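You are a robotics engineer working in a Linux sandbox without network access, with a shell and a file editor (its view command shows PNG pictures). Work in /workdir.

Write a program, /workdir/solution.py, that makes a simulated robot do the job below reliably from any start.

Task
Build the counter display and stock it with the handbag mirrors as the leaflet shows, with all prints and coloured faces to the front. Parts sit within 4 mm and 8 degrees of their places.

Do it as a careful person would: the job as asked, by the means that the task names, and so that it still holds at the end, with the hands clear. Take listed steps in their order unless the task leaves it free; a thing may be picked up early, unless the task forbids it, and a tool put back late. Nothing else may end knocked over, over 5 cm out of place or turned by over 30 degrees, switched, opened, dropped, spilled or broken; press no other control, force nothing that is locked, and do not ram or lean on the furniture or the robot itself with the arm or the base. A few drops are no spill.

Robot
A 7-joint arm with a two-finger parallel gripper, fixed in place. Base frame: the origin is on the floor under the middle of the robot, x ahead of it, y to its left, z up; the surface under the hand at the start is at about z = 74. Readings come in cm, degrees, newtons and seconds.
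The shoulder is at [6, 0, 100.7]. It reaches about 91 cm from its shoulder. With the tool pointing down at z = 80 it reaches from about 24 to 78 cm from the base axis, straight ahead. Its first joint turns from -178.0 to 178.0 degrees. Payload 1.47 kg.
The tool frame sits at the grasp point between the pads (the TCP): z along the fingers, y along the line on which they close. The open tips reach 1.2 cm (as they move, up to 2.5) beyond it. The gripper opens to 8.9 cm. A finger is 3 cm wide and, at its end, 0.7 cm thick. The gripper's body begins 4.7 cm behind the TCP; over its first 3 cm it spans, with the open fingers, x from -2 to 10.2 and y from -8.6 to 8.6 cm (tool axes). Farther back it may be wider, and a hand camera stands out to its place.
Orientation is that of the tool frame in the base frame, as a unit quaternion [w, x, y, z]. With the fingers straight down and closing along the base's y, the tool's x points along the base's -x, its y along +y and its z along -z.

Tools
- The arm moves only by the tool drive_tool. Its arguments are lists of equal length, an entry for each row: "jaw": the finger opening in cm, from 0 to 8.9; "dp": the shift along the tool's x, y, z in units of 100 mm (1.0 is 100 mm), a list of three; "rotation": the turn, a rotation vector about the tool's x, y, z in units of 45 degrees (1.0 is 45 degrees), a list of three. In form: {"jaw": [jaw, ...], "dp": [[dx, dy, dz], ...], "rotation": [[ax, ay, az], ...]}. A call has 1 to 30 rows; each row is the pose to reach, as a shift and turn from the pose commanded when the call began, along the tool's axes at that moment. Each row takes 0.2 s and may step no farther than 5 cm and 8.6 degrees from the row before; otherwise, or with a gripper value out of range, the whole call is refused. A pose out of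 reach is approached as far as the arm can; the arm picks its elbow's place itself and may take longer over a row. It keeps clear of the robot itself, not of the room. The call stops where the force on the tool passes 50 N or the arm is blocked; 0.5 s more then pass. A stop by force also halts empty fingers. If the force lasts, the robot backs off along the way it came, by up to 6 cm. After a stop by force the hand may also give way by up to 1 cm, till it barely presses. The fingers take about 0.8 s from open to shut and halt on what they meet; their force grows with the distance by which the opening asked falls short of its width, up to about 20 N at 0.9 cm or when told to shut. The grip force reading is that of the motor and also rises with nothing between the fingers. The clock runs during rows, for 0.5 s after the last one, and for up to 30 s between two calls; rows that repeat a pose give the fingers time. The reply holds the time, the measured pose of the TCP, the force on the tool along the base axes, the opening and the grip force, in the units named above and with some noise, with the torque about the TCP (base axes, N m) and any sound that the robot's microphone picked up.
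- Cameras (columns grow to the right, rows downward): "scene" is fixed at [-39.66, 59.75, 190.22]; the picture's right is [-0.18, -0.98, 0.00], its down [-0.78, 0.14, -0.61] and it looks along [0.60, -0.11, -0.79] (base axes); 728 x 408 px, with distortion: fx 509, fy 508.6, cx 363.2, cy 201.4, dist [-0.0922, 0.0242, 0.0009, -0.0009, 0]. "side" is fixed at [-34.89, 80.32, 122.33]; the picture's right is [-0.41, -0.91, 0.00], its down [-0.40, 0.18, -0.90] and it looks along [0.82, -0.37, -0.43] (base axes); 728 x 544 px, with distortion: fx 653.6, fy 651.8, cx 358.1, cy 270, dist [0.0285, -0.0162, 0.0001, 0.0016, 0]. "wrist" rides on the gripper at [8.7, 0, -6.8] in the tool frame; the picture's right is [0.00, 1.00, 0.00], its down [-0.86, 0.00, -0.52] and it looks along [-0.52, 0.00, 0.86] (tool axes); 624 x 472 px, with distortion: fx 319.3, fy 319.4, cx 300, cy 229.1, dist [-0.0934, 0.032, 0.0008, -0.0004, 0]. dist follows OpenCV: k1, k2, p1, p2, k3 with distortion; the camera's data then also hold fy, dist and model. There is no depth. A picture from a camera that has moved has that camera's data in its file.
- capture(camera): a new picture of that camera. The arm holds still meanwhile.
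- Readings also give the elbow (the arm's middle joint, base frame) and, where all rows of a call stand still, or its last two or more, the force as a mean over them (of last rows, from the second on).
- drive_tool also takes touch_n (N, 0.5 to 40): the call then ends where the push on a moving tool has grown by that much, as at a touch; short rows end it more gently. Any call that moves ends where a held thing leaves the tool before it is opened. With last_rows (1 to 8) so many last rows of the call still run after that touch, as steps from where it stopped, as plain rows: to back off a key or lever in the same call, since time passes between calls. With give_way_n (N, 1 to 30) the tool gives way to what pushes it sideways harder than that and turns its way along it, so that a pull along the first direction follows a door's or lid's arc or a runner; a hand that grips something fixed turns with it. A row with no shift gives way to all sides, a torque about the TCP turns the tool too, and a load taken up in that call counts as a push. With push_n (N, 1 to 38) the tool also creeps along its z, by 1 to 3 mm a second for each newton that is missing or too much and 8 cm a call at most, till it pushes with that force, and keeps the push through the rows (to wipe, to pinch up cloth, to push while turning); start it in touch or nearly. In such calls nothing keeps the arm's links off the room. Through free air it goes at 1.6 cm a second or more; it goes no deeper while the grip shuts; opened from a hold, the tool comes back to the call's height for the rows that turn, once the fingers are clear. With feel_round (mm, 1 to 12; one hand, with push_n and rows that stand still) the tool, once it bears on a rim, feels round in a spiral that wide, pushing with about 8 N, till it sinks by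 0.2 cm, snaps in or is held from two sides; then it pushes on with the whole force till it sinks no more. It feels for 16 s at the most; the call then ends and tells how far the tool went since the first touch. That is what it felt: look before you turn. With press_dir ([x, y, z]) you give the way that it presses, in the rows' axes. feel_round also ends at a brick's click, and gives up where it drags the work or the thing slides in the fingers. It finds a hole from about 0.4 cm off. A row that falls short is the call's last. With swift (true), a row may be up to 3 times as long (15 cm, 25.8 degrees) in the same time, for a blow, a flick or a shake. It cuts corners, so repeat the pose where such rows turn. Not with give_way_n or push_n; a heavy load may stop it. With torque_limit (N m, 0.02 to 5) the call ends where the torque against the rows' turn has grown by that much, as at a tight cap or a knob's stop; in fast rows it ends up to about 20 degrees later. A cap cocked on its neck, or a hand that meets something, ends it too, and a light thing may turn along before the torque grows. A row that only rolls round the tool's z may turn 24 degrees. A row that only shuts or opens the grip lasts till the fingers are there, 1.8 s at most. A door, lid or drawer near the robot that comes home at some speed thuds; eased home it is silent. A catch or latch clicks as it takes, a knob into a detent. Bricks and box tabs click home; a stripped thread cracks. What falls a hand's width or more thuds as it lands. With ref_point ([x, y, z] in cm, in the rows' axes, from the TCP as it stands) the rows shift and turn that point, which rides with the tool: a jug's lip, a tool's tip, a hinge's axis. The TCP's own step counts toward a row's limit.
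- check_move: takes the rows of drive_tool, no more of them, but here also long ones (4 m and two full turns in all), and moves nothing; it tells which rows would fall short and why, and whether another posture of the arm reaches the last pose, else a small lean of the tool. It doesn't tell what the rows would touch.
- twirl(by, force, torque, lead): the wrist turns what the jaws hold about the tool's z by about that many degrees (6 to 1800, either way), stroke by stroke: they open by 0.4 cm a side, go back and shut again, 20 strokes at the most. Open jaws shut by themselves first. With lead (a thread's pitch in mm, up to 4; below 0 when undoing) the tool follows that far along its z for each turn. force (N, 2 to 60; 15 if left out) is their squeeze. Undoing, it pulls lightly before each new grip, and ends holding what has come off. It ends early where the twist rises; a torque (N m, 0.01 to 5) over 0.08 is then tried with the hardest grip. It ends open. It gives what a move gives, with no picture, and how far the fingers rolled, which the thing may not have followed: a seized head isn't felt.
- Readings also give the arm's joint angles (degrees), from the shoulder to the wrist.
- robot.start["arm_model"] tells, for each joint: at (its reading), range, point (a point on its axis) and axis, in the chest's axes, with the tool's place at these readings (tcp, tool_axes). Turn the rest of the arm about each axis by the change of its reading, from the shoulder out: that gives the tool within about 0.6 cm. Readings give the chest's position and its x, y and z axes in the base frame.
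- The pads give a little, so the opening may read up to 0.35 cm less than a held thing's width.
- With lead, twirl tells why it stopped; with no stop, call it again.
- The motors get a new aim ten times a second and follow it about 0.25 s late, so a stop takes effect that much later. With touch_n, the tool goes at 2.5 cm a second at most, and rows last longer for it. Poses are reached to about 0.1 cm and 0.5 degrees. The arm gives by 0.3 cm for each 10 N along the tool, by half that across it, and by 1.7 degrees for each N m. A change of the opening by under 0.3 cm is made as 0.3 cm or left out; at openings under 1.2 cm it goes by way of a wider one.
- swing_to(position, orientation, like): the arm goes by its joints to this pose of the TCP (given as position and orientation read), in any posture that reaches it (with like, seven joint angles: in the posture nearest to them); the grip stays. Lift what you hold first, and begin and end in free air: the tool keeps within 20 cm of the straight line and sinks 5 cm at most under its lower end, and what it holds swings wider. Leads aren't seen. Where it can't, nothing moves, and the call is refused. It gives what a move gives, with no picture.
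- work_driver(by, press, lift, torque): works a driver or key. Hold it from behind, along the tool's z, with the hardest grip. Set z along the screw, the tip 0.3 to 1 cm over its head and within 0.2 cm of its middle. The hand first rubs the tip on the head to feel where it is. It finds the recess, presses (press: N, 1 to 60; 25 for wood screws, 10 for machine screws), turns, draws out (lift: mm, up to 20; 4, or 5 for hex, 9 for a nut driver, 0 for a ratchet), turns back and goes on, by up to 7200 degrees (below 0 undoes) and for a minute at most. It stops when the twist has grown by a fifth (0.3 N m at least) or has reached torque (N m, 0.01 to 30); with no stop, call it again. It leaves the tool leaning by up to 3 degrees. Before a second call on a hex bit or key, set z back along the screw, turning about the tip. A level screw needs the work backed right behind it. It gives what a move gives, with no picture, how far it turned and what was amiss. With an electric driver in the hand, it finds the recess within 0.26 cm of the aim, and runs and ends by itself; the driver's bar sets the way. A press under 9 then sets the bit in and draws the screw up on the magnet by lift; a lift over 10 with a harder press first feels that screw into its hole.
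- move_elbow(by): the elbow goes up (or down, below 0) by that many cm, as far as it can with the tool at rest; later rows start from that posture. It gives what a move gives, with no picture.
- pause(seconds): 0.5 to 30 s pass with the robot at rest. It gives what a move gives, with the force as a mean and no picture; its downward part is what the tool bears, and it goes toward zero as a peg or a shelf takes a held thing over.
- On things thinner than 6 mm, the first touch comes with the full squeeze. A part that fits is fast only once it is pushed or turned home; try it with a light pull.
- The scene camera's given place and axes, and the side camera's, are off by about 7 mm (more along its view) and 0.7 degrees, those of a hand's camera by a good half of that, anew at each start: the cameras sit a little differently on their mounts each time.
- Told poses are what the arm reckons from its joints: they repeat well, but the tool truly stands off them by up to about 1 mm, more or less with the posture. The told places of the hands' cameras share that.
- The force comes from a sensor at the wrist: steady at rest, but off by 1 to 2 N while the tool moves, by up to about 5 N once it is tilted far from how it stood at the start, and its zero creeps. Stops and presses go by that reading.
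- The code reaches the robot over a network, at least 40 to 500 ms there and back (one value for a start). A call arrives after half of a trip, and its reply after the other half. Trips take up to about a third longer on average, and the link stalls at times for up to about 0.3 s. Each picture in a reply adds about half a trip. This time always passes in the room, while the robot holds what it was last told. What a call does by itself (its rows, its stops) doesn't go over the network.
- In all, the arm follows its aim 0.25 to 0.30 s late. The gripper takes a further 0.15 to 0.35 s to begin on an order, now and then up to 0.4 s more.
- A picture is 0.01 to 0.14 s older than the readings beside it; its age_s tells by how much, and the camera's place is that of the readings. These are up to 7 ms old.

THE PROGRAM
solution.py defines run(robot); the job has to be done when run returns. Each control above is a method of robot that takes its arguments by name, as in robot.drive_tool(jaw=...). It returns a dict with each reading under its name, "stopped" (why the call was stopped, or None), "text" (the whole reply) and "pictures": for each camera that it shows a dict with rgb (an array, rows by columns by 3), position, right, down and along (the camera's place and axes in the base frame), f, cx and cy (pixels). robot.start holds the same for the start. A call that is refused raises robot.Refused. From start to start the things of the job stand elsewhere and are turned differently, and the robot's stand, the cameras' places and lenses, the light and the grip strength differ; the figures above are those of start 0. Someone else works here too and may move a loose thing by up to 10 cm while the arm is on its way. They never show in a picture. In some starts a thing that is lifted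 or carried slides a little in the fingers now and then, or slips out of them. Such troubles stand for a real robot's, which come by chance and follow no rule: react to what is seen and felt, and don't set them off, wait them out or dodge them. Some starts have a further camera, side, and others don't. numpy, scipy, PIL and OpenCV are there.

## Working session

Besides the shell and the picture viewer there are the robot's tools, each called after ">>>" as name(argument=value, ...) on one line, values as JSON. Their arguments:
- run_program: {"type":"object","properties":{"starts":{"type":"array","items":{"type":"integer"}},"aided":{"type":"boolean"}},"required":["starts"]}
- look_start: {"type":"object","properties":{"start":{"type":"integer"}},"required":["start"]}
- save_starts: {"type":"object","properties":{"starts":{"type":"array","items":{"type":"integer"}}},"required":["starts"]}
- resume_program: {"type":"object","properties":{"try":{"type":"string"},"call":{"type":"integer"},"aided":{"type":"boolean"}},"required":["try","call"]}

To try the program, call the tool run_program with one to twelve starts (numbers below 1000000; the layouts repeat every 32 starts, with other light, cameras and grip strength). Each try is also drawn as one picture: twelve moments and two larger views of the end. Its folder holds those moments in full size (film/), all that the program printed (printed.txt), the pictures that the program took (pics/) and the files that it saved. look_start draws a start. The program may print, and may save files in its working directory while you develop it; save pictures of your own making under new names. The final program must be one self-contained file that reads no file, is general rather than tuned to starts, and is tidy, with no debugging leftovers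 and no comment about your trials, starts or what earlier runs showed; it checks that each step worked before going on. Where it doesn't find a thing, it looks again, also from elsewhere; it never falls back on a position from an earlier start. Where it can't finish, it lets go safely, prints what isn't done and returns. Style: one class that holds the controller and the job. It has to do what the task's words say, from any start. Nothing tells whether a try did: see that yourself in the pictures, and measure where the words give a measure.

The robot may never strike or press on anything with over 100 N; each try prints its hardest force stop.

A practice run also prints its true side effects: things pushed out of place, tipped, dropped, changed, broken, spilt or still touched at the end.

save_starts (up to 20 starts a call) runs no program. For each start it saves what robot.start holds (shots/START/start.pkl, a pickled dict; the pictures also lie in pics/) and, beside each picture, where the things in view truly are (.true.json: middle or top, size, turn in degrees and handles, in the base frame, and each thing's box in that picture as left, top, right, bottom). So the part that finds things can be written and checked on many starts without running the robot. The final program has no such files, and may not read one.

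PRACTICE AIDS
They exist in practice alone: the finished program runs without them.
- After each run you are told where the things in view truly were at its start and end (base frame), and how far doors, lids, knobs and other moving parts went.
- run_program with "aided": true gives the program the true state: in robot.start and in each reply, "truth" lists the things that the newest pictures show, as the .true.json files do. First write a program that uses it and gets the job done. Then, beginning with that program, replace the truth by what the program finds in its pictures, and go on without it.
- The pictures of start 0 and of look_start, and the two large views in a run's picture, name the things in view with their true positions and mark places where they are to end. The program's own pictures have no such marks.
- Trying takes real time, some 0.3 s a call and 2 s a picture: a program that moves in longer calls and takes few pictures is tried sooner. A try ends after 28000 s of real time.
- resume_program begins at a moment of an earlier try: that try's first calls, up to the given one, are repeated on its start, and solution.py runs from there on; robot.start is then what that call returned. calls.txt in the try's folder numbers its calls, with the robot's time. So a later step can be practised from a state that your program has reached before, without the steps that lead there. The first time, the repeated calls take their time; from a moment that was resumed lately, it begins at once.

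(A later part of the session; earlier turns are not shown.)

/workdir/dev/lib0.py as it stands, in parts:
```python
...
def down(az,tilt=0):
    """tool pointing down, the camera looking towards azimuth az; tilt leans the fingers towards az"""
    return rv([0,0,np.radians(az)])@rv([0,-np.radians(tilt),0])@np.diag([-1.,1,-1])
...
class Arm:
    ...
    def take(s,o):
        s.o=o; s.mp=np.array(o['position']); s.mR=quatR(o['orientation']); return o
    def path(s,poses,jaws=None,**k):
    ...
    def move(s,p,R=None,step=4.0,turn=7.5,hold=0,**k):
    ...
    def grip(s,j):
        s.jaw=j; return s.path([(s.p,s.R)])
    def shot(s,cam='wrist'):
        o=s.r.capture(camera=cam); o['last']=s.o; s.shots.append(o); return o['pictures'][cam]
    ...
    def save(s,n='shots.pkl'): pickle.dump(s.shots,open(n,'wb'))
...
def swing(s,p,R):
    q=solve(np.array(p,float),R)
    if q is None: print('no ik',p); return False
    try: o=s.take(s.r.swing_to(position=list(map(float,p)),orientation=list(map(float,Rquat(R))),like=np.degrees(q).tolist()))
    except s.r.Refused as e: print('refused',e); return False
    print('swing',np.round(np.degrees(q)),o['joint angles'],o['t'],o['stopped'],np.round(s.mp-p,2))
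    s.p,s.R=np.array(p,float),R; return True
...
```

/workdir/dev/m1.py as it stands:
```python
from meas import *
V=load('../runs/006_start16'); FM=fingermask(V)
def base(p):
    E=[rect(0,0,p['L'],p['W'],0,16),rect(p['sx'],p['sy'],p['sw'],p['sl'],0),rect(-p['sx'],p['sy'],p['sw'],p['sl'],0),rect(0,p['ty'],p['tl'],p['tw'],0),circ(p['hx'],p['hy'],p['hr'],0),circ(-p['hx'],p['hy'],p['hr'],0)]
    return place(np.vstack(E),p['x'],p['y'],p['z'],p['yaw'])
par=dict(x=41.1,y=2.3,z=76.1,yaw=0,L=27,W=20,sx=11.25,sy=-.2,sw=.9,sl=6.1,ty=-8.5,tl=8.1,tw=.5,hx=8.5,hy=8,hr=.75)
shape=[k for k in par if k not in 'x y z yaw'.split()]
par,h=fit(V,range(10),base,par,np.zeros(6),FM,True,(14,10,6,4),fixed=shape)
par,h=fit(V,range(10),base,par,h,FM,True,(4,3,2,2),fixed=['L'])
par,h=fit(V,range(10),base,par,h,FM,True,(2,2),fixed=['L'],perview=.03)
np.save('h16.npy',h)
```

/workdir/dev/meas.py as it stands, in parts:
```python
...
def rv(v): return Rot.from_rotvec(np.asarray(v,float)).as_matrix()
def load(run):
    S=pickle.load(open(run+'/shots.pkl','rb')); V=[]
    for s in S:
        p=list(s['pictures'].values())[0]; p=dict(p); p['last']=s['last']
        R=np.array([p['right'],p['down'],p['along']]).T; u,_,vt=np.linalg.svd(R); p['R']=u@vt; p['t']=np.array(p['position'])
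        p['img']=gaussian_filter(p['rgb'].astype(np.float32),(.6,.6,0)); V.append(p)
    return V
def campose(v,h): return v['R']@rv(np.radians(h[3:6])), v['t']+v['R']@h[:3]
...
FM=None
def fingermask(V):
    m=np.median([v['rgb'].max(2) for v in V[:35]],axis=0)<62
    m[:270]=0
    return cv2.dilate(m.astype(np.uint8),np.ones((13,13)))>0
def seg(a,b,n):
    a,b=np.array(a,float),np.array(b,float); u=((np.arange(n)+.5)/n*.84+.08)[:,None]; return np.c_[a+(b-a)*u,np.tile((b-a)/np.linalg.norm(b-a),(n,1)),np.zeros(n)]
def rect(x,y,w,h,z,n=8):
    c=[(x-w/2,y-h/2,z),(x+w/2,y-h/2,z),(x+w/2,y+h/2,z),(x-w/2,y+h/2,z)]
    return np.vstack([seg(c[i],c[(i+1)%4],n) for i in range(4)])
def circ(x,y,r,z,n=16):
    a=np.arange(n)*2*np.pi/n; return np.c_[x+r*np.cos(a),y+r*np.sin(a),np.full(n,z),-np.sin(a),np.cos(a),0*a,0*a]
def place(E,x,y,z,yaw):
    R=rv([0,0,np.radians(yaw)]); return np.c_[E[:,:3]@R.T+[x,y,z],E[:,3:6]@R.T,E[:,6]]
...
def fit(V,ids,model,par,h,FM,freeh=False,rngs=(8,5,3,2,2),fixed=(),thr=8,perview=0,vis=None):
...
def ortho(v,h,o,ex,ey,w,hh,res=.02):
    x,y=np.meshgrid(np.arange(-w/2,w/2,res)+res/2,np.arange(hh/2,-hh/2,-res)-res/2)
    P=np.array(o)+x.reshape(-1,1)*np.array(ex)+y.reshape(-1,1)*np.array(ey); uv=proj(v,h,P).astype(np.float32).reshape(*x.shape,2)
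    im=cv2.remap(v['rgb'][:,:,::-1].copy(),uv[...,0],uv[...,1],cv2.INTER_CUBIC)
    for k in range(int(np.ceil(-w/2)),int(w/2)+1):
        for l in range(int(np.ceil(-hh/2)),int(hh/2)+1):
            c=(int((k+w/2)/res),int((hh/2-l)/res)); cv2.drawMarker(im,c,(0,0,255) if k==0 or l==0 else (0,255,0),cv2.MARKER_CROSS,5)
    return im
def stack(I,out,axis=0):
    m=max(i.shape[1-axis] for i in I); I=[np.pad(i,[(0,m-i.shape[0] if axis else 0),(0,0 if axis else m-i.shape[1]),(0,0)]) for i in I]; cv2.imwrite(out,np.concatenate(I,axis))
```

View /workdir/tmp/a.png

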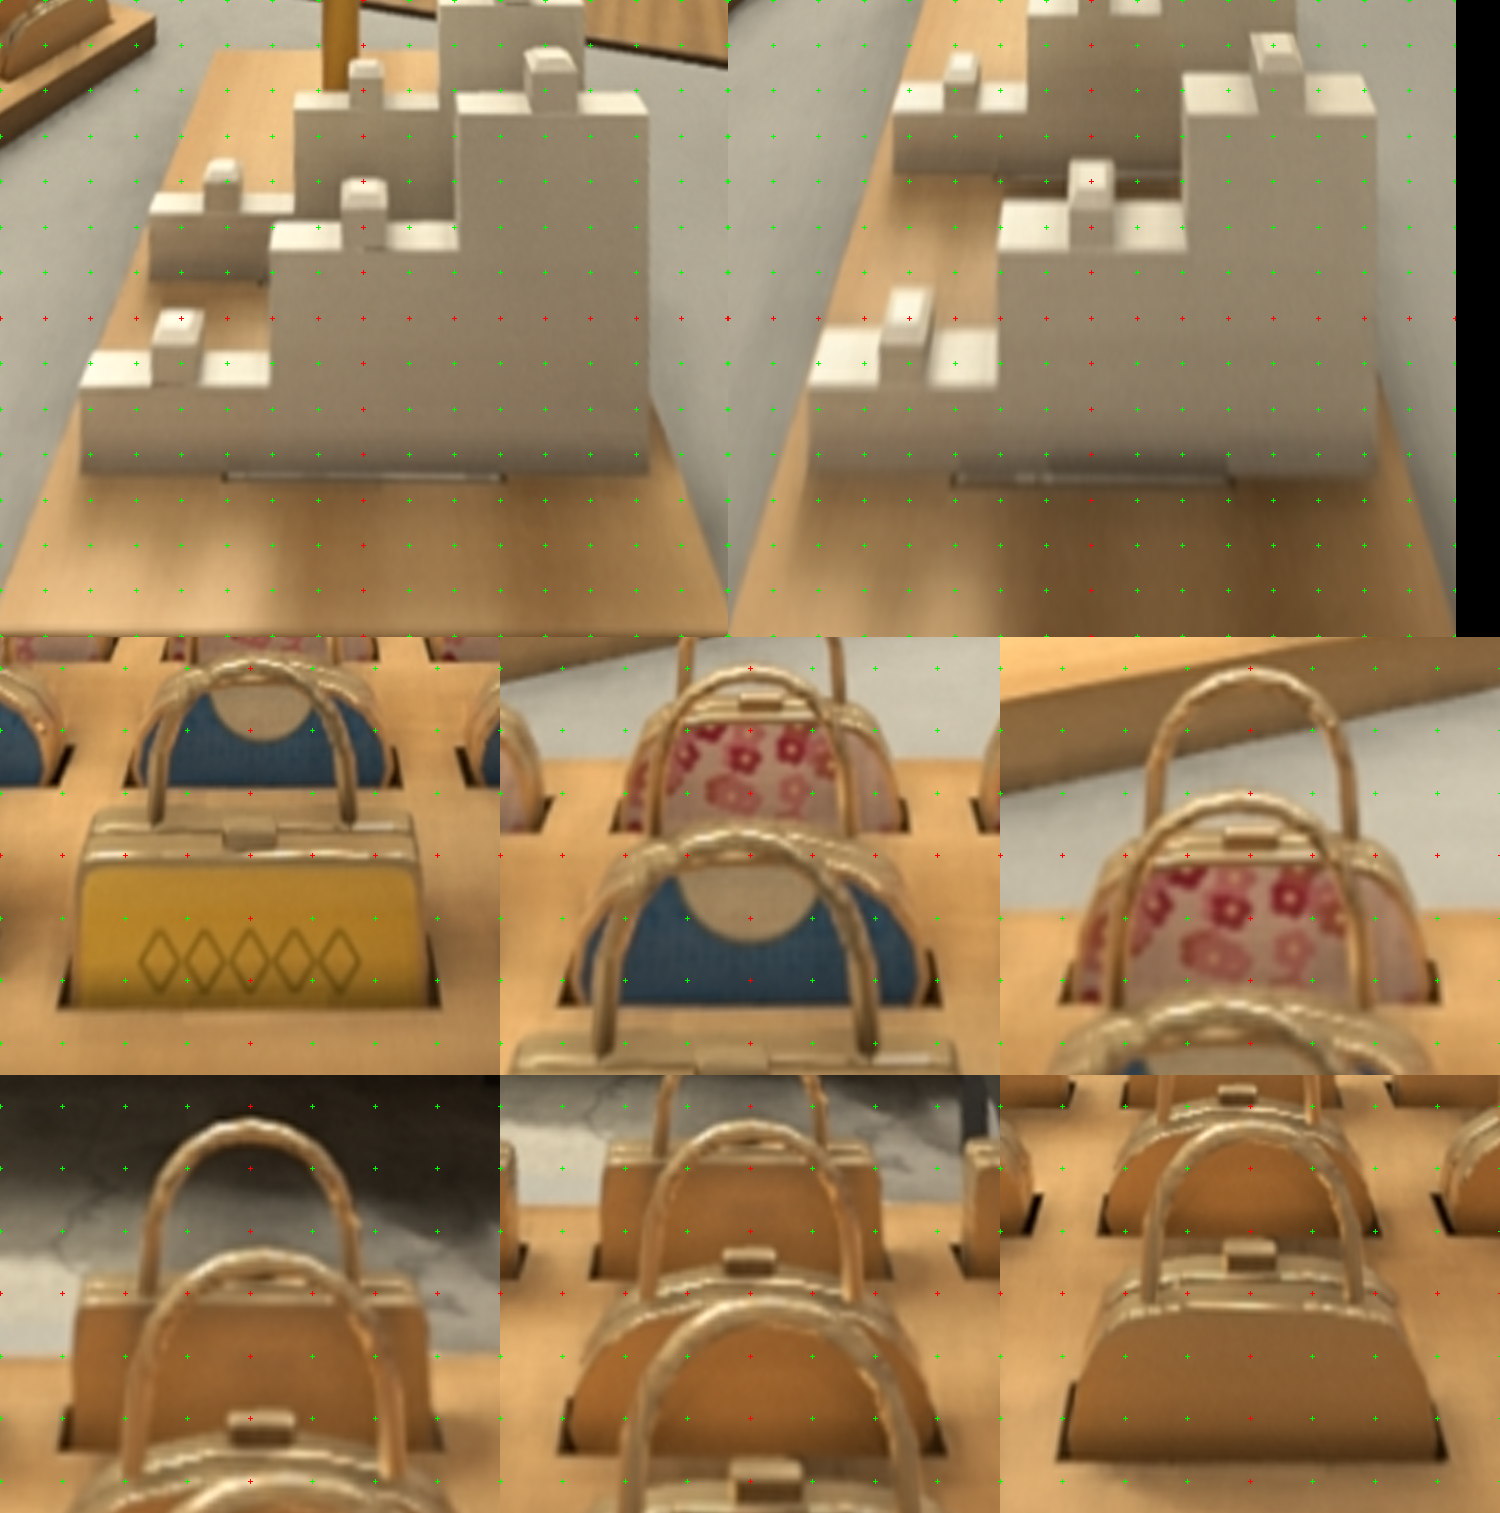

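```bash
cd /workdir/dev; cat > m3.py <<'E'
from meas import *
V=load('../runs/006_start16'); FM=fingermask(V); h=np.load('h16.npy')
def back(i,u,v,z,f=1.25):
    u=623-u/f; v=471-v/f; c=V[i]
    K=np.array([[c['f'],0,c['cx']],[0,c['fy'],c['cy']],[0,0,1]])
    x,y=cv2.undistortPoints(np.array([[[u,v]]],float),K,np.array(c['dist']))[0,0]; R,t=campose(c,h); r=R@[x,y,1]; return t+r*(z-t[2])/r[2]
def rectof(P):
    P=np.array(P)[:,:2]; c=P.mean(0); d=[np.linalg.norm(P[i]-P[(i+1)%4]) for i in range(4)]; e=P[1]-P[0]; print(c,np.round(d,2),np.degrees(np.arctan2(e[1],e[0])))
print('partsrack'); rectof([back(20,u,v-590,76.2) for u,v in [(171,1027),(491,1028),(466,875),(231,875)]])
print('mirrack'); rectof([back(11,u-780,v,75.8) for u,v in [(921,427),(1433,443),(1380,232),(984,228)]])
print('tickrack'); rectof([back(32,u-780,v-590,75.7) for u,v in [(941,1018),(1424,1003),(1374,842),(981,852)]])
rectof([back(32,u-780,v-590,75.7) for u,v in [(977,985),(1388,971),(1379,942),(984,954)]])
def step(p):
    E=[rect(0,0,p['L'],p['W'],0,12)]+[rect(k*p['px'],p['py'],p['sl'],p['sw'],0,6) for k in (-1,0,1)]+[rect(k*p['hx'],0,p['hl'],p['hw'],0,4) for k in (-1,1)]
    return place(np.vstack(E),p['x'],p['y'],p['z'],p['yaw'])
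par=dict(x=34,y=-28.3,z=75.85,yaw=-96,L=25,W=3.6,px=6.8,py=0,sl=6.1,sw=1.2,hx=11.2,hl=.95,hw=1.15)
par,_=fit(V,[25,26,28,29],step,par,h,FM,rngs=(6,4,3),fixed='L W px py sl sw hx hl hw'.split(),thr=4)
par,_=fit(V,[25,26,28,29],step,par,h,FM,rngs=(3,2,2),thr=4)
def side(p):
    E=[]
    for k in range(3):
        y0=-p['L']/2+k*p['L']/3; y1=y0+p['L']/3; z=p['z1']+k*p['dz']; c=(y0+y1)/2
        for sx in (-1,1):
            x=sx*p['t']/2
            E+=[seg((x,y0,z),(x,c-.6,z),4),seg((x,c+.6,z),(x,y1,z),4)]
        E+=[seg((p['t']/2,y0,z-(1.8 if k==0 else 3)),(p['t']/2,y0,z),4)]
    E+=[seg((p['t']/2,p['L']/2,0),(p['t']/2,p['L']/2,7.8),8)]
    return place(np.vstack(E),p['x'],p['y'],76.6,p['yaw'])
fit(V,[18,19,20,21,22],side,dict(x=56.2,y=23.65,yaw=-71,L=12.6,z1=1.9,dz=3,t=.8),h,FM,rngs=(3,2,2))
def post(p):
    E=[]
    for s in (-1,1):
        a=seg((0,0,87),(0,0,p['zs']-.2),8);a[:,6]=s*p['r'];b=seg((0,0,p['zs']+.4),(0,0,93.5),6);b[:,6]=s*p['rp']; E+=[a,b]
    return place(np.vstack(E),p['x'],p['y'],0,0)
for x,y in ((51.85,33.25),(55.35,37.85)): fit(V,[18,19,23,24],post,dict(x=x,y=y,zs=91.3,r=.7,rp=.35),h,FM,rngs=(4,2,2),fixed=['zs'])
a=np.radians(-71); ex=np.array([np.cos(a),np.sin(a),0]); ey=np.array([-np.sin(a),np.cos(a),0])
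I=[ortho(V[18],h,[51.85,33.25,92],ey,[0,0,1],4,7,.015)]
a=np.radians(-88); ex=np.array([np.cos(a),np.sin(a),0]); ey=np.array([-np.sin(a),np.cos(a),0])
I.append(ortho(V[33],h,np.array([60.95,-16.8,77])-ey*.25,ex,[0,0,1],20,7,.02))
a=np.radians(-89); ex=np.array([np.cos(a),np.sin(a),0]); ey=np.array([-np.sin(a),np.cos(a),0])
stack(I,'../tmp/b.png',1)
J=[ortho(V[30],h,np.array([49.15,-30.7,77])-ey*.2,ex,[0,0,1],10,5,.02),ortho(V[34],h,[61.25,-8.3,79.55],ex,ey,4,3,.012),ortho(V[32],h,[61.25,-25.3,79.55],ex,ey,4,3,.012)]
stack(J,'../tmp/c.png',1); stack([cv2.imread('../tmp/b.png'),cv2.imread('../tmp/c.png')],'../tmp/a.png')
E
python3 m3.py
```

```text
partsrack
[54.116 30.367] [20.05 13.94 20.38 14.15] -70.84963368466113
mirrack
[30.65 29.77] [23.67 12.37 24.15 11.99] -97.90860811578483
tickrack
[ 51.668 -30.649] [21.53  8.99 21.8   9.03] 91.32903440700082
[ 53.897 -30.55 ] [18.93  1.46 18.88  1.52] 91.5566938791208
mad 0.3597506049844216 533 h [-0.178  0.181  0.333 -0.013 -0.054  0.257]
{'x': 33.999, 'y': -28.386, 'z': 75.888, 'yaw': -95.611, 'L': 25.0, 'W': 3.6, 'px': 6.8, 'py': 0.0, 'sl': 6.1, 'sw': 1.2, 'hx': 11.2, 'hl': 0.95, 'hw': 1.15}
mad 0.2509126965302833 535 h [-0.178  0.181  0.333 -0.013 -0.054  0.257]
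{'x': 33.995, 'y': -28.383, 'z': 75.934, 'yaw': -95.603, 'L': 24.923, 'W': 3.603, 'px': 6.673, 'py': 0.006, 'sl': 5.963, 'sw': 1.147, 'hx': 11.196, 'hl': 0.874, 'hw': 1.13}
mad 0.12504400152017506 304 h [-0.178  0.181  0.333 -0.013 -0.054  0.257]
{'x': 56.212, 'y': 23.681, 'yaw': -71.002, 'L': 12.541, 'z1': 1.876, 'dz': 2.996, 't': 0.794}
mad 0.15116117602355772 112 h [-0.178  0.181  0.333 -0.013 -0.054  0.257]
{'x': 51.83, 'y': 33.318, 'zs': 91.3, 'r': 0.675, 'rp': 0.31}
mad 0.2066378655130499 112 h [-0.178  0.181  0.333 -0.013 -0.054  0.257]
{'x': 55.342, 'y': 37.881, 'zs': 91.3, 'r': 0.677, 'rp': 0.305}
```

View /workdir/tmp/a.png

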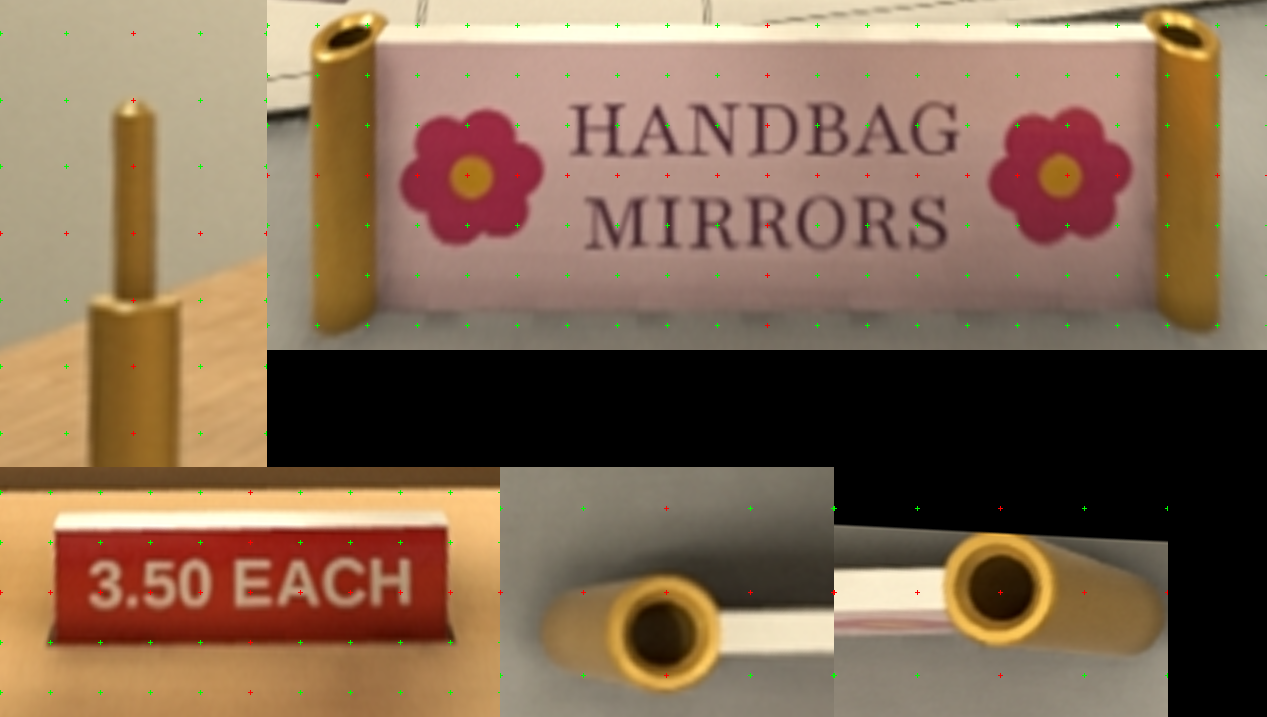

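```bash
cd /workdir/dev; cat > m4.py <<'E'
from meas import *
import meas
V=load('../runs/006_start16'); FM=fingermask(V); h=np.load('h16.npy')
exec(open('m1.py').read().split('FM=fingermask(V)')[1].split('par=dict')[0])
src=open('m3.py').read(); exec(src[src.index('def step'):src.index('par=dict(x=34')]); exec(src[src.index('def post'):src.index('for x,y in ((51')])
for g in (1,1.6,2.2):
    print('gamma',g)
    for v in V: v['img']=gaussian_filter(255*(v['rgb'].astype(np.float32)/255)**g,(.6,.6,0))
    par={'x': 41.217, 'y': 2.347, 'z': 76.182, 'yaw': -0.117, 'L': 27.0, 'W': 20.015, 'sx': 11.191, 'sy': 0.011, 'sw': 0.935, 'sl': 6.14, 'ty': -8.193, 'tl': 8.137, 'tw': 0.495, 'hx': 8.493, 'hy': 8.006, 'hr': 0.761}
    par,h2=fit(V,range(10),base,par,h,FM,True,(2,2),fixed=['sx'],thr=3)
    par={'x': 33.995, 'y': -28.383, 'z': 75.934, 'yaw': -95.603, 'L': 24.923, 'W': 3.603, 'px': 6.673, 'py': 0.006, 'sl': 5.963, 'sw': 1.147, 'hx': 11.196, 'hl': 0.874, 'hw': 1.13}
    fit(V,[25,26,28,29],step,par,h,FM,rngs=(2,2),thr=1)
    fit(V,[18,19,23,24],post,dict(x=51.83,y=33.32,zs=91.,r=.7,rp=.32),h,FM,rngs=(2,2),fixed=['zs'],thr=3)
# nominal camera mount
M=[]
for v in V:
    q=v['last']['orientation']; R=Rot.from_quat([q[1],q[2],q[3],q[0]]).as_matrix(); M.append(np.r_[R.T@(v['t']-v['last']['position']),(R.T@v['R']).ravel()])
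print(np.round(np.mean(M,0),4).tolist(),np.std(M,0))
E
python3 m4.py
```

```text
gamma 1
mad 0.1931819988295668 1521 h [-0.22   0.207  0.368  0.082  0.027  0.246]
{'x': 41.223, 'y': 2.32, 'z': 76.131, 'yaw': -0.099, 'L': 27.004, 'W': 20.024, 'sx': 11.191, 'sy': 0.014, 'sw': 0.936, 'sl': 6.139, 'ty': -8.194, 'tl': 8.142, 'tw': 0.499, 'hx': 8.494, 'hy': 8.011, 'hr': 0.762}
mad 0.254118398480776 536 h [-0.178  0.181  0.333 -0.013 -0.054  0.257]
{'x': 33.995, 'y': -28.383, 'z': 75.934, 'yaw': -95.602, 'L': 24.923, 'W': 3.602, 'px': 6.673, 'py': 0.006, 'sl': 5.963, 'sw': 1.147, 'hx': 11.197, 'hl': 0.874, 'hw': 1.13}
mad 0.14384139992993675 112 h [-0.178  0.181  0.333 -0.013 -0.054  0.257]
{'x': 51.83, 'y': 33.317, 'zs': 91.0, 'r': 0.674, 'rp': 0.31}
gamma 1.6
mad 0.15821578869406544 1521 h [-0.22   0.205  0.363  0.078  0.026  0.259]
{'x': 41.222, 'y': 2.32, 'z': 76.139, 'yaw': -0.112, 'L': 27.007, 'W': 20.027, 'sx': 11.191, 'sy': 0.014, 'sw': 0.952, 'sl': 6.163, 'ty': -8.196, 'tl': 8.165, 'tw': 0.53, 'hx': 8.498, 'hy': 8.015, 'hr': 0.776}
mad 0.2321556200983555 538 h [-0.178  0.181  0.333 -0.013 -0.054  0.257]
{'x': 33.994, 'y': -28.383, 'z': 75.942, 'yaw': -95.602, 'L': 24.929, 'W': 3.603, 'px': 6.675, 'py': 0.006, 'sl': 5.979, 'sw': 1.151, 'hx': 11.189, 'hl': 0.916, 'hw': 1.15}
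mad 0.14249319542275582 112 h [-0.178  0.181  0.333 -0.013 -0.054  0.257]
{'x': 51.829, 'y': 33.319, 'zs': 91.0, 'r': 0.682, 'rp': 0.319}
gamma 2.2
mad 0.14575639789402758 1521 h [-0.221  0.203  0.359  0.075  0.028  0.262]
{'x': 41.221, 'y': 2.321, 'z': 76.143, 'yaw': -0.111, 'L': 27.013, 'W': 20.03, 'sx': 11.191, 'sy': 0.013, 'sw': 0.966, 'sl': 6.181, 'ty': -8.198, 'tl': 8.183, 'tw': 0.55, 'hx': 8.5, 'hy': 8.015, 'hr': 0.786}
mad 0.21515006130266723 540 h [-0.178  0.181  0.333 -0.013 -0.054  0.257]
{'x': 33.993, 'y': -28.383, 'z': 75.947, 'yaw': -95.605, 'L': 24.939, 'W': 3.607, 'px': 6.677, 'py': 0.007, 'sl': 5.992, 'sw': 1.155, 'hx': 11.185, 'hl': 0.949, 'hw': 1.164}
mad 0.13437422462020995 112 h [-0.178  0.181  0.333 -0.013 -0.054  0.257]
{'x': 51.829, 'y': 33.321, 'zs': 91.0, 'r': 0.687, 'rp': 0.325}
[8.6588, 0.012, -6.8528, -0.0001, -0.8557, -0.5174, 1.0, 0.0, -0.0002, 0.0002, -0.5174, 0.8557] [0.044 0.036 0.024 0.001 0.001 0.001 0.    0.001 0.001 0.001 0.001 0.001]
```

```bash
cd /workdir/dev; cat > m5.py <<'E'
from meas import *
best=[]
for s in range(32):
    d=pickle.load(open(f'../shots/{s}/start.pkl','rb'))
    for c in ('side','scene'):
        p=d['pictures'][c]; r=np.array(d['position'])+[0,0,10]-p['position']; D=np.linalg.norm(r); r/=D
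        best.append((s,c,round(D/p['f'],3),np.round(r,2)))
print(sorted(best,key=lambda b:-abs(b[3][1]))[:4]); print(sorted(best,key=lambda b:-abs(b[3][0]))[:4])
print(sorted(best,key=lambda b:b[2])[:5])
E
python3 m5.py; cd ..; cat dev/lib0.py > solution.py; cat >> solution.py <<'E'
def run(robot):
    a=Arm(robot); c=robot.start['pictures']['side']; print(c['position'],c['along'])
    p=c['position']+c['along']*42; p[2]=c['position'][2]-14; print(p)
    az=np.degrees(np.arctan2(c['along'][1],c['along'][0]))
    a.move(a.p+[0,0,8])
    for d in (0,90):
        if not a.swing(p,down(az+d+180)): continue
        for j in (8.9,4,1):
            a.grip(j); a.shot('side')
    a.save()
E
```

```text
[(11, 'side', np.float64(0.198), array([-0.16,  0.99, -0.04])), (29, 'side', np.float64(0.152), array([-0.13,  0.98, -0.17])), (14, 'side', np.float64(0.178), array([ 0.24,  0.96, -0.11])), (12, 'side', np.float64(0.209), array([ 0.31,  0.95, -0.07]))]
[(26, 'side', np.float64(0.132), array([ 0.99, -0.07, -0.11])), (24, 'side', np.float64(0.079), array([0.96, 0.26, 0.08])), (19, 'side', np.float64(0.11), array([ 0.95, -0.23, -0.19])), (2, 'side', np.float64(0.122), array([ 0.94, -0.29, -0.19]))]
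[(24, 'side', np.float64(0.079), array([0.96, 0.26, 0.08])), (17, 'side', np.float64(0.106), array([ 0.82, -0.57, -0.04])), (3, 'side', np.float64(0.107), array([ 0.47, -0.88,  0.03])), (19, 'side', np.float64(0.11), array([ 0.95, -0.23, -0.19])), (2, 'side', np.float64(0.122), array([ 0.94, -0.29, -0.19]))]
```

>>> run_program(starts=[16])

```text
start 16: the program ran to its end; ended at 21 s after 15 calls; force stops 0; side effects: none; picture: runs/007_start16/film.png
truly, at the start (base frame, cm): display base middle [41.1, 2.3, 75.0], turned 0.0 degrees; stepped side middle [54.5, 28.3, 80.4], turned -71.0 degrees; sign post middle [51.8, 33.2, 84.3], turned 109.0 degrees; stepped side middle [56.1, 23.6, 80.4], turned -71.0 degrees; sign post middle [55.3, 37.8, 84.3], turned 109.0 degrees; slotted step middle [25.9, -29.7, 74.9], turned -94.0 degrees; slotted step middle [33.9, -28.3, 74.9], turned -96.0 degrees; slotted step middle [41.7, -24.0, 74.9], turned -86.0 degrees; header sign middle [60.9, -16.8, 76.7], turned -88.0 degrees; price ticket middle [49.1, -30.7, 76.5], turned -89.0 degrees; handbag mirror middle [27.7, 37.7, 77.6], turned -98.0 degrees; handbag mirror middle [31.8, 37.1, 77.6], turned -98.0 degrees; handbag mirror middle [36.0, 36.5, 77.6], turned -98.0 degrees; handbag mirror middle [30.7, 29.7, 77.6], turned -98.0 degrees; handbag mirror middle [34.9, 29.1, 77.6], turned -98.0 degrees; handbag mirror middle [26.6, 30.3, 77.6], turned -98.0 degrees
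truly, at the end (base frame, cm): display base middle [41.1, 2.3, 75.0], turned 0.0 degrees; stepped side middle [54.5, 28.3, 80.4], turned -71.0 degrees; sign post middle [51.8, 33.2, 84.3], turned 109.0 degrees; stepped side middle [56.1, 23.6, 80.4], turned -71.0 degrees; sign post middle [55.3, 37.8, 84.3], turned 109.0 degrees; slotted step middle [25.9, -29.7, 74.9], turned -94.0 degrees; slotted step middle [33.9, -28.3, 74.9], turned -96.0 degrees; slotted step middle [41.7, -24.0, 74.9], turned -86.0 degrees; header sign middle [60.9, -16.8, 76.7], turned -88.0 degrees; price ticket middle [49.1, -30.7, 76.5], turned -89.0 degrees; handbag mirror middle [27.7, 37.7, 77.6], turned -98.0 degrees; handbag mirror middle [31.8, 37.1, 77.6], turned -98.0 degrees; handbag mirror middle [36.0, 36.5, 77.6], turned -98.0 degrees; handbag mirror middle [30.7, 29.7, 77.6], turned -98.0 degrees; handbag mirror middle [34.9, 29.1, 77.6], turned -98.0 degrees; handbag mirror middle [26.6, 30.3, 77.6], turned -98.0 degrees
[-14.59 -68.01 122.41] [ 0.6363  0.6373 -0.4346]
[ 12.1346 -41.2434 108.41  ]
swing [ -82.  -12.    0.  110.    0.   82. -127.] [-78.4, -11.9, -3.0, 110.3, -0.4, 81.7, -126.1] 4.7 None [-0.07  0.01  0.05]
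swing [-82. -12.  -0. 110.  -0.  82. 143.] [-84.1, -12.1, 2.1, 110.5, 0.6, 81.5, 142.7] 15.2 None [-0.04  0.05  0.04]
```

```bash
cd /workdir/dev; cat > m6.py <<'E'
from meas import *
V=load('../runs/007_start16'); I=[]
for i in (0,1,2,5):
    v=V[i]; q=v['last']['orientation']; R=Rot.from_quat([q[1],q[2],q[3],q[0]]).as_matrix(); p=np.array(v['last']['position'])
    I.append(ortho(v,np.zeros(6),p-R[:,2]*10,R[:,1] if i<3 else R[:,0],-R[:,2],22,30,.055))
stack(I,'../tmp/a.png',1)
E
python3 m6.py
```

```text
(no output)
```

View /workdir/tmp/a.png

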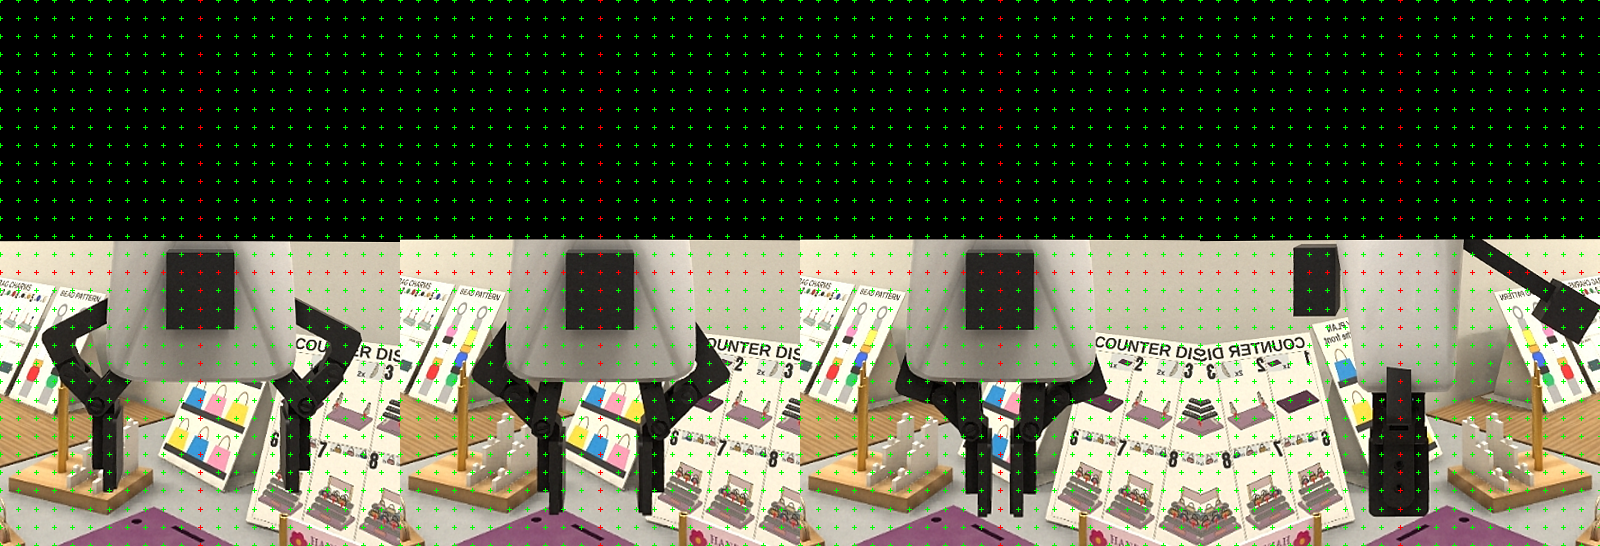

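```bash
cd /workdir/dev; cat > m7.py <<'E'
from meas import *
V=load('../runs/006_start16'); FM=fingermask(V); h=np.load('h16.npy')
for v in V: v['img']=gaussian_filter(255*(v['rgb'].astype(np.float32)/255)**2.2,(.6,.6,0))
def r1(p): return place(rect(0,0,p['L'],p['W'],0,16),p['x'],p['y'],p['z'],p['yaw'])
def rel(p,x,y):
    return rv([0,0,-np.radians(p['yaw'])])[:2,:2]@[x-p['x'],y-p['y']]
p,_=fit(V,[11,18,19,20,21,22,23,24],r1,dict(x=54.1,y=30.4,z=76.4,yaw=-71,L=20,W=14),h,FM,rngs=(5,3,2,2),thr=5)
print([rel(p,*q) for q in [(56.212,23.681),(54.58,28.4),(51.83,33.32),(55.34,37.88)]])
def r2(p): return place(np.vstack([rect(0,0,p['L'],p['W'],0,16)]+[seg((i*p['px']+s*p['sl']/2,j*p['py']+p['oy']-.6,0),(i*p['px']+s*p['sl']/2,j*p['py']+p['oy']+.6,0),2) for i in(-1,0,1) for j in (-1,0,1) for s in (-1,1)]),p['x'],p['y'],p['z'],p['yaw'])
p,_=fit(V,range(10,18),r2,dict(x=30.65,y=29.77,z=75.8,yaw=-98,L=23.8,W=12.2,px=7.5,py=4.2,oy=0,sl=6.05),h,FM,rngs=(5,3,2,2),thr=5,fixed=['py','oy'])
print([rel(p,*q) for q in [(27.7,37.7),(31.8,37.1),(36,36.5),(30.7,29.7),(34.9,29.1),(26.6,30.3)]])
def r3(p): return place(np.vstack([rect(0,0,p['L'],p['W'],0,16),rect(0,p['sy'],p['sl'],p['sw'],0,10)]),p['x'],p['y'],p['z'],p['yaw'])
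p,_=fit(V,[4,30,31,32,33,34],r3,dict(x=51.6,y=-30.65,z=75.9,yaw=-88.7,L=21.4,W=9,sy=2.3,sl=18.6,sw=1.5),h,FM,rngs=(6,4,3,2,2),thr=5)
def tk(p): return place(rect(0,0,p['L'],p['W'],0,8),p['x'],p['y'],p['z'],p['yaw'])
q,_=fit(V,[4,30,31,32,34],tk,dict(x=49.1,y=-30.7,z=78.15,yaw=-88.7,L=8,W=.4),h,FM,rngs=(4,3,2,2),thr=5); print(rel(p,q['x'],q['y']))
q,_=fit(V,[0,4,30,31,32,33,34],lambda p:place(np.vstack([seg((-7.6,s*p['W']/2,0),(7.6,s*p['W']/2,0),16) for s in (-1,1)]+[circ(s*p['px'],0,p['r'],0) for s in (-1,1)]),p['x'],p['y'],p['z'],p['yaw']),dict(x=60.95,y=-16.8,z=79.55,yaw=-88,W=.5,px=8.5,r=.68),h,FM,rngs=(4,3,2,2),thr=5)
# cards
def card(p):
    t=np.radians(p['lean']); u=np.array([0,np.sin(t),np.cos(t)])*p['H']; a=np.array([-p['L']/2,0,0]);b=-a
    return place(np.vstack([seg(a,b,20),seg(b,b+u,20),seg(a+u,b+u,20),seg(a,a+u,20)]),p['x'],p['y'],74.1,p['yaw'])
W=load('../runs/005_start16')
for v in W: v['img']=gaussian_filter(v['rgb'].astype(np.float32),(.6,.6,0))
for v in V: v['img']=gaussian_filter(v['rgb'].astype(np.float32),(.6,.6,0))
A=W+[V[i] for i in (30,33,34,24,20,10,0)]
p,_=fit(A,[0,1,2,3,7,8,9,10,11],card,dict(x=67.7,y=-20,yaw=-78.2,L=41.7,H=30.3,lean=32),h,FM,rngs=(20,14,8,5,3,2),thr=4)
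t=np.radians(p['lean']); R=rv([0,0,np.radians(p['yaw'])]); u=R@[0,np.sin(t),np.cos(t)]
I=[ortho(A[0],h,np.array([p['x'],p['y'],74.1])+u*15,R[:,0],u,48,36,.06)]
p,_=fit(A,[1,8,12,13,14],card,dict(x=68.7,y=16.5,yaw=-79.5,L=17.3,H=30.3,lean=32),h,FM,rngs=(20,14,8,5,3,2),thr=4)
t=np.radians(p['lean']); R=rv([0,0,np.radians(p['yaw'])]); u=R@[0,np.sin(t),np.cos(t)]
I+=[ortho(A[k],h,np.array([p['x'],p['y'],74.1])+u*15,R[:,0],u,22,36,.06) for k in (1,14)]
stack(I,'../tmp/a.png',1)
E
python3 m7.py
```

```text
mad 0.19096961359974857 448 h [-0.178  0.181  0.333 -0.013 -0.054  0.257]
{'x': 53.936, 'y': 30.297, 'z': 76.48, 'yaw': -71.113, 'L': 19.973, 'W': 13.955}
[array([6.996, 0.011]), array([ 2.003, -0.005]), array([-3.542, -1.014]), array([-6.72 ,  3.783])]
mad 0.21250105538820385 730 h [-0.178  0.181  0.333 -0.013 -0.054  0.257]
{'x': 30.783, 'y': 29.738, 'z': 75.693, 'yaw': -98.071, 'L': 23.942, 'W': 12.454, 'px': 7.503, 'py': 4.2, 'oy': 0.0, 'sl': 6.166}
[array([-7.451, -4.17 ]), array([-7.432, -0.027]), array([-7.428,  4.216]), array([ 0.049, -0.077]), array([0.053, 4.166]), array([ 0.031, -4.22 ])]
mad 0.20410923497196945 543 h [-0.178  0.181  0.333 -0.013 -0.054  0.257]
{'x': 51.755, 'y': -30.677, 'z': 75.908, 'yaw': -88.633, 'L': 21.486, 'W': 8.961, 'sy': 2.205, 'sl': 18.758, 'sw': 1.585}
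mad 0.16788815413713953 137 h [-0.178  0.181  0.333 -0.013 -0.054  0.257]
{'x': 49.253, 'y': -30.723, 'z': 78.217, 'yaw': -88.636, 'L': 7.973, 'W': 0.37}
[-0.014 -2.502]
mad 0.3316701057299063 264 h [-0.178  0.181  0.333 -0.013 -0.054  0.257]
{'x': 61.038, 'y': -16.774, 'z': 79.587, 'yaw': -87.972, 'W': 0.486, 'px': 8.521, 'r': 0.687}
mad 0.38749764918716845 231 h [-0.178  0.181  0.333 -0.013 -0.054  0.257]
{'x': 68.36, 'y': -19.452, 'yaw': -78.656, 'L': 41.59, 'H': 29.785, 'lean': 29.32}
mad 0.9167421862186413 124 h [-0.178  0.181  0.333 -0.013 -0.054  0.257]
{'x': 70.927, 'y': 17.822, 'yaw': -88.568, 'L': 14.853, 'H': 29.053, 'lean': 23.077}
```

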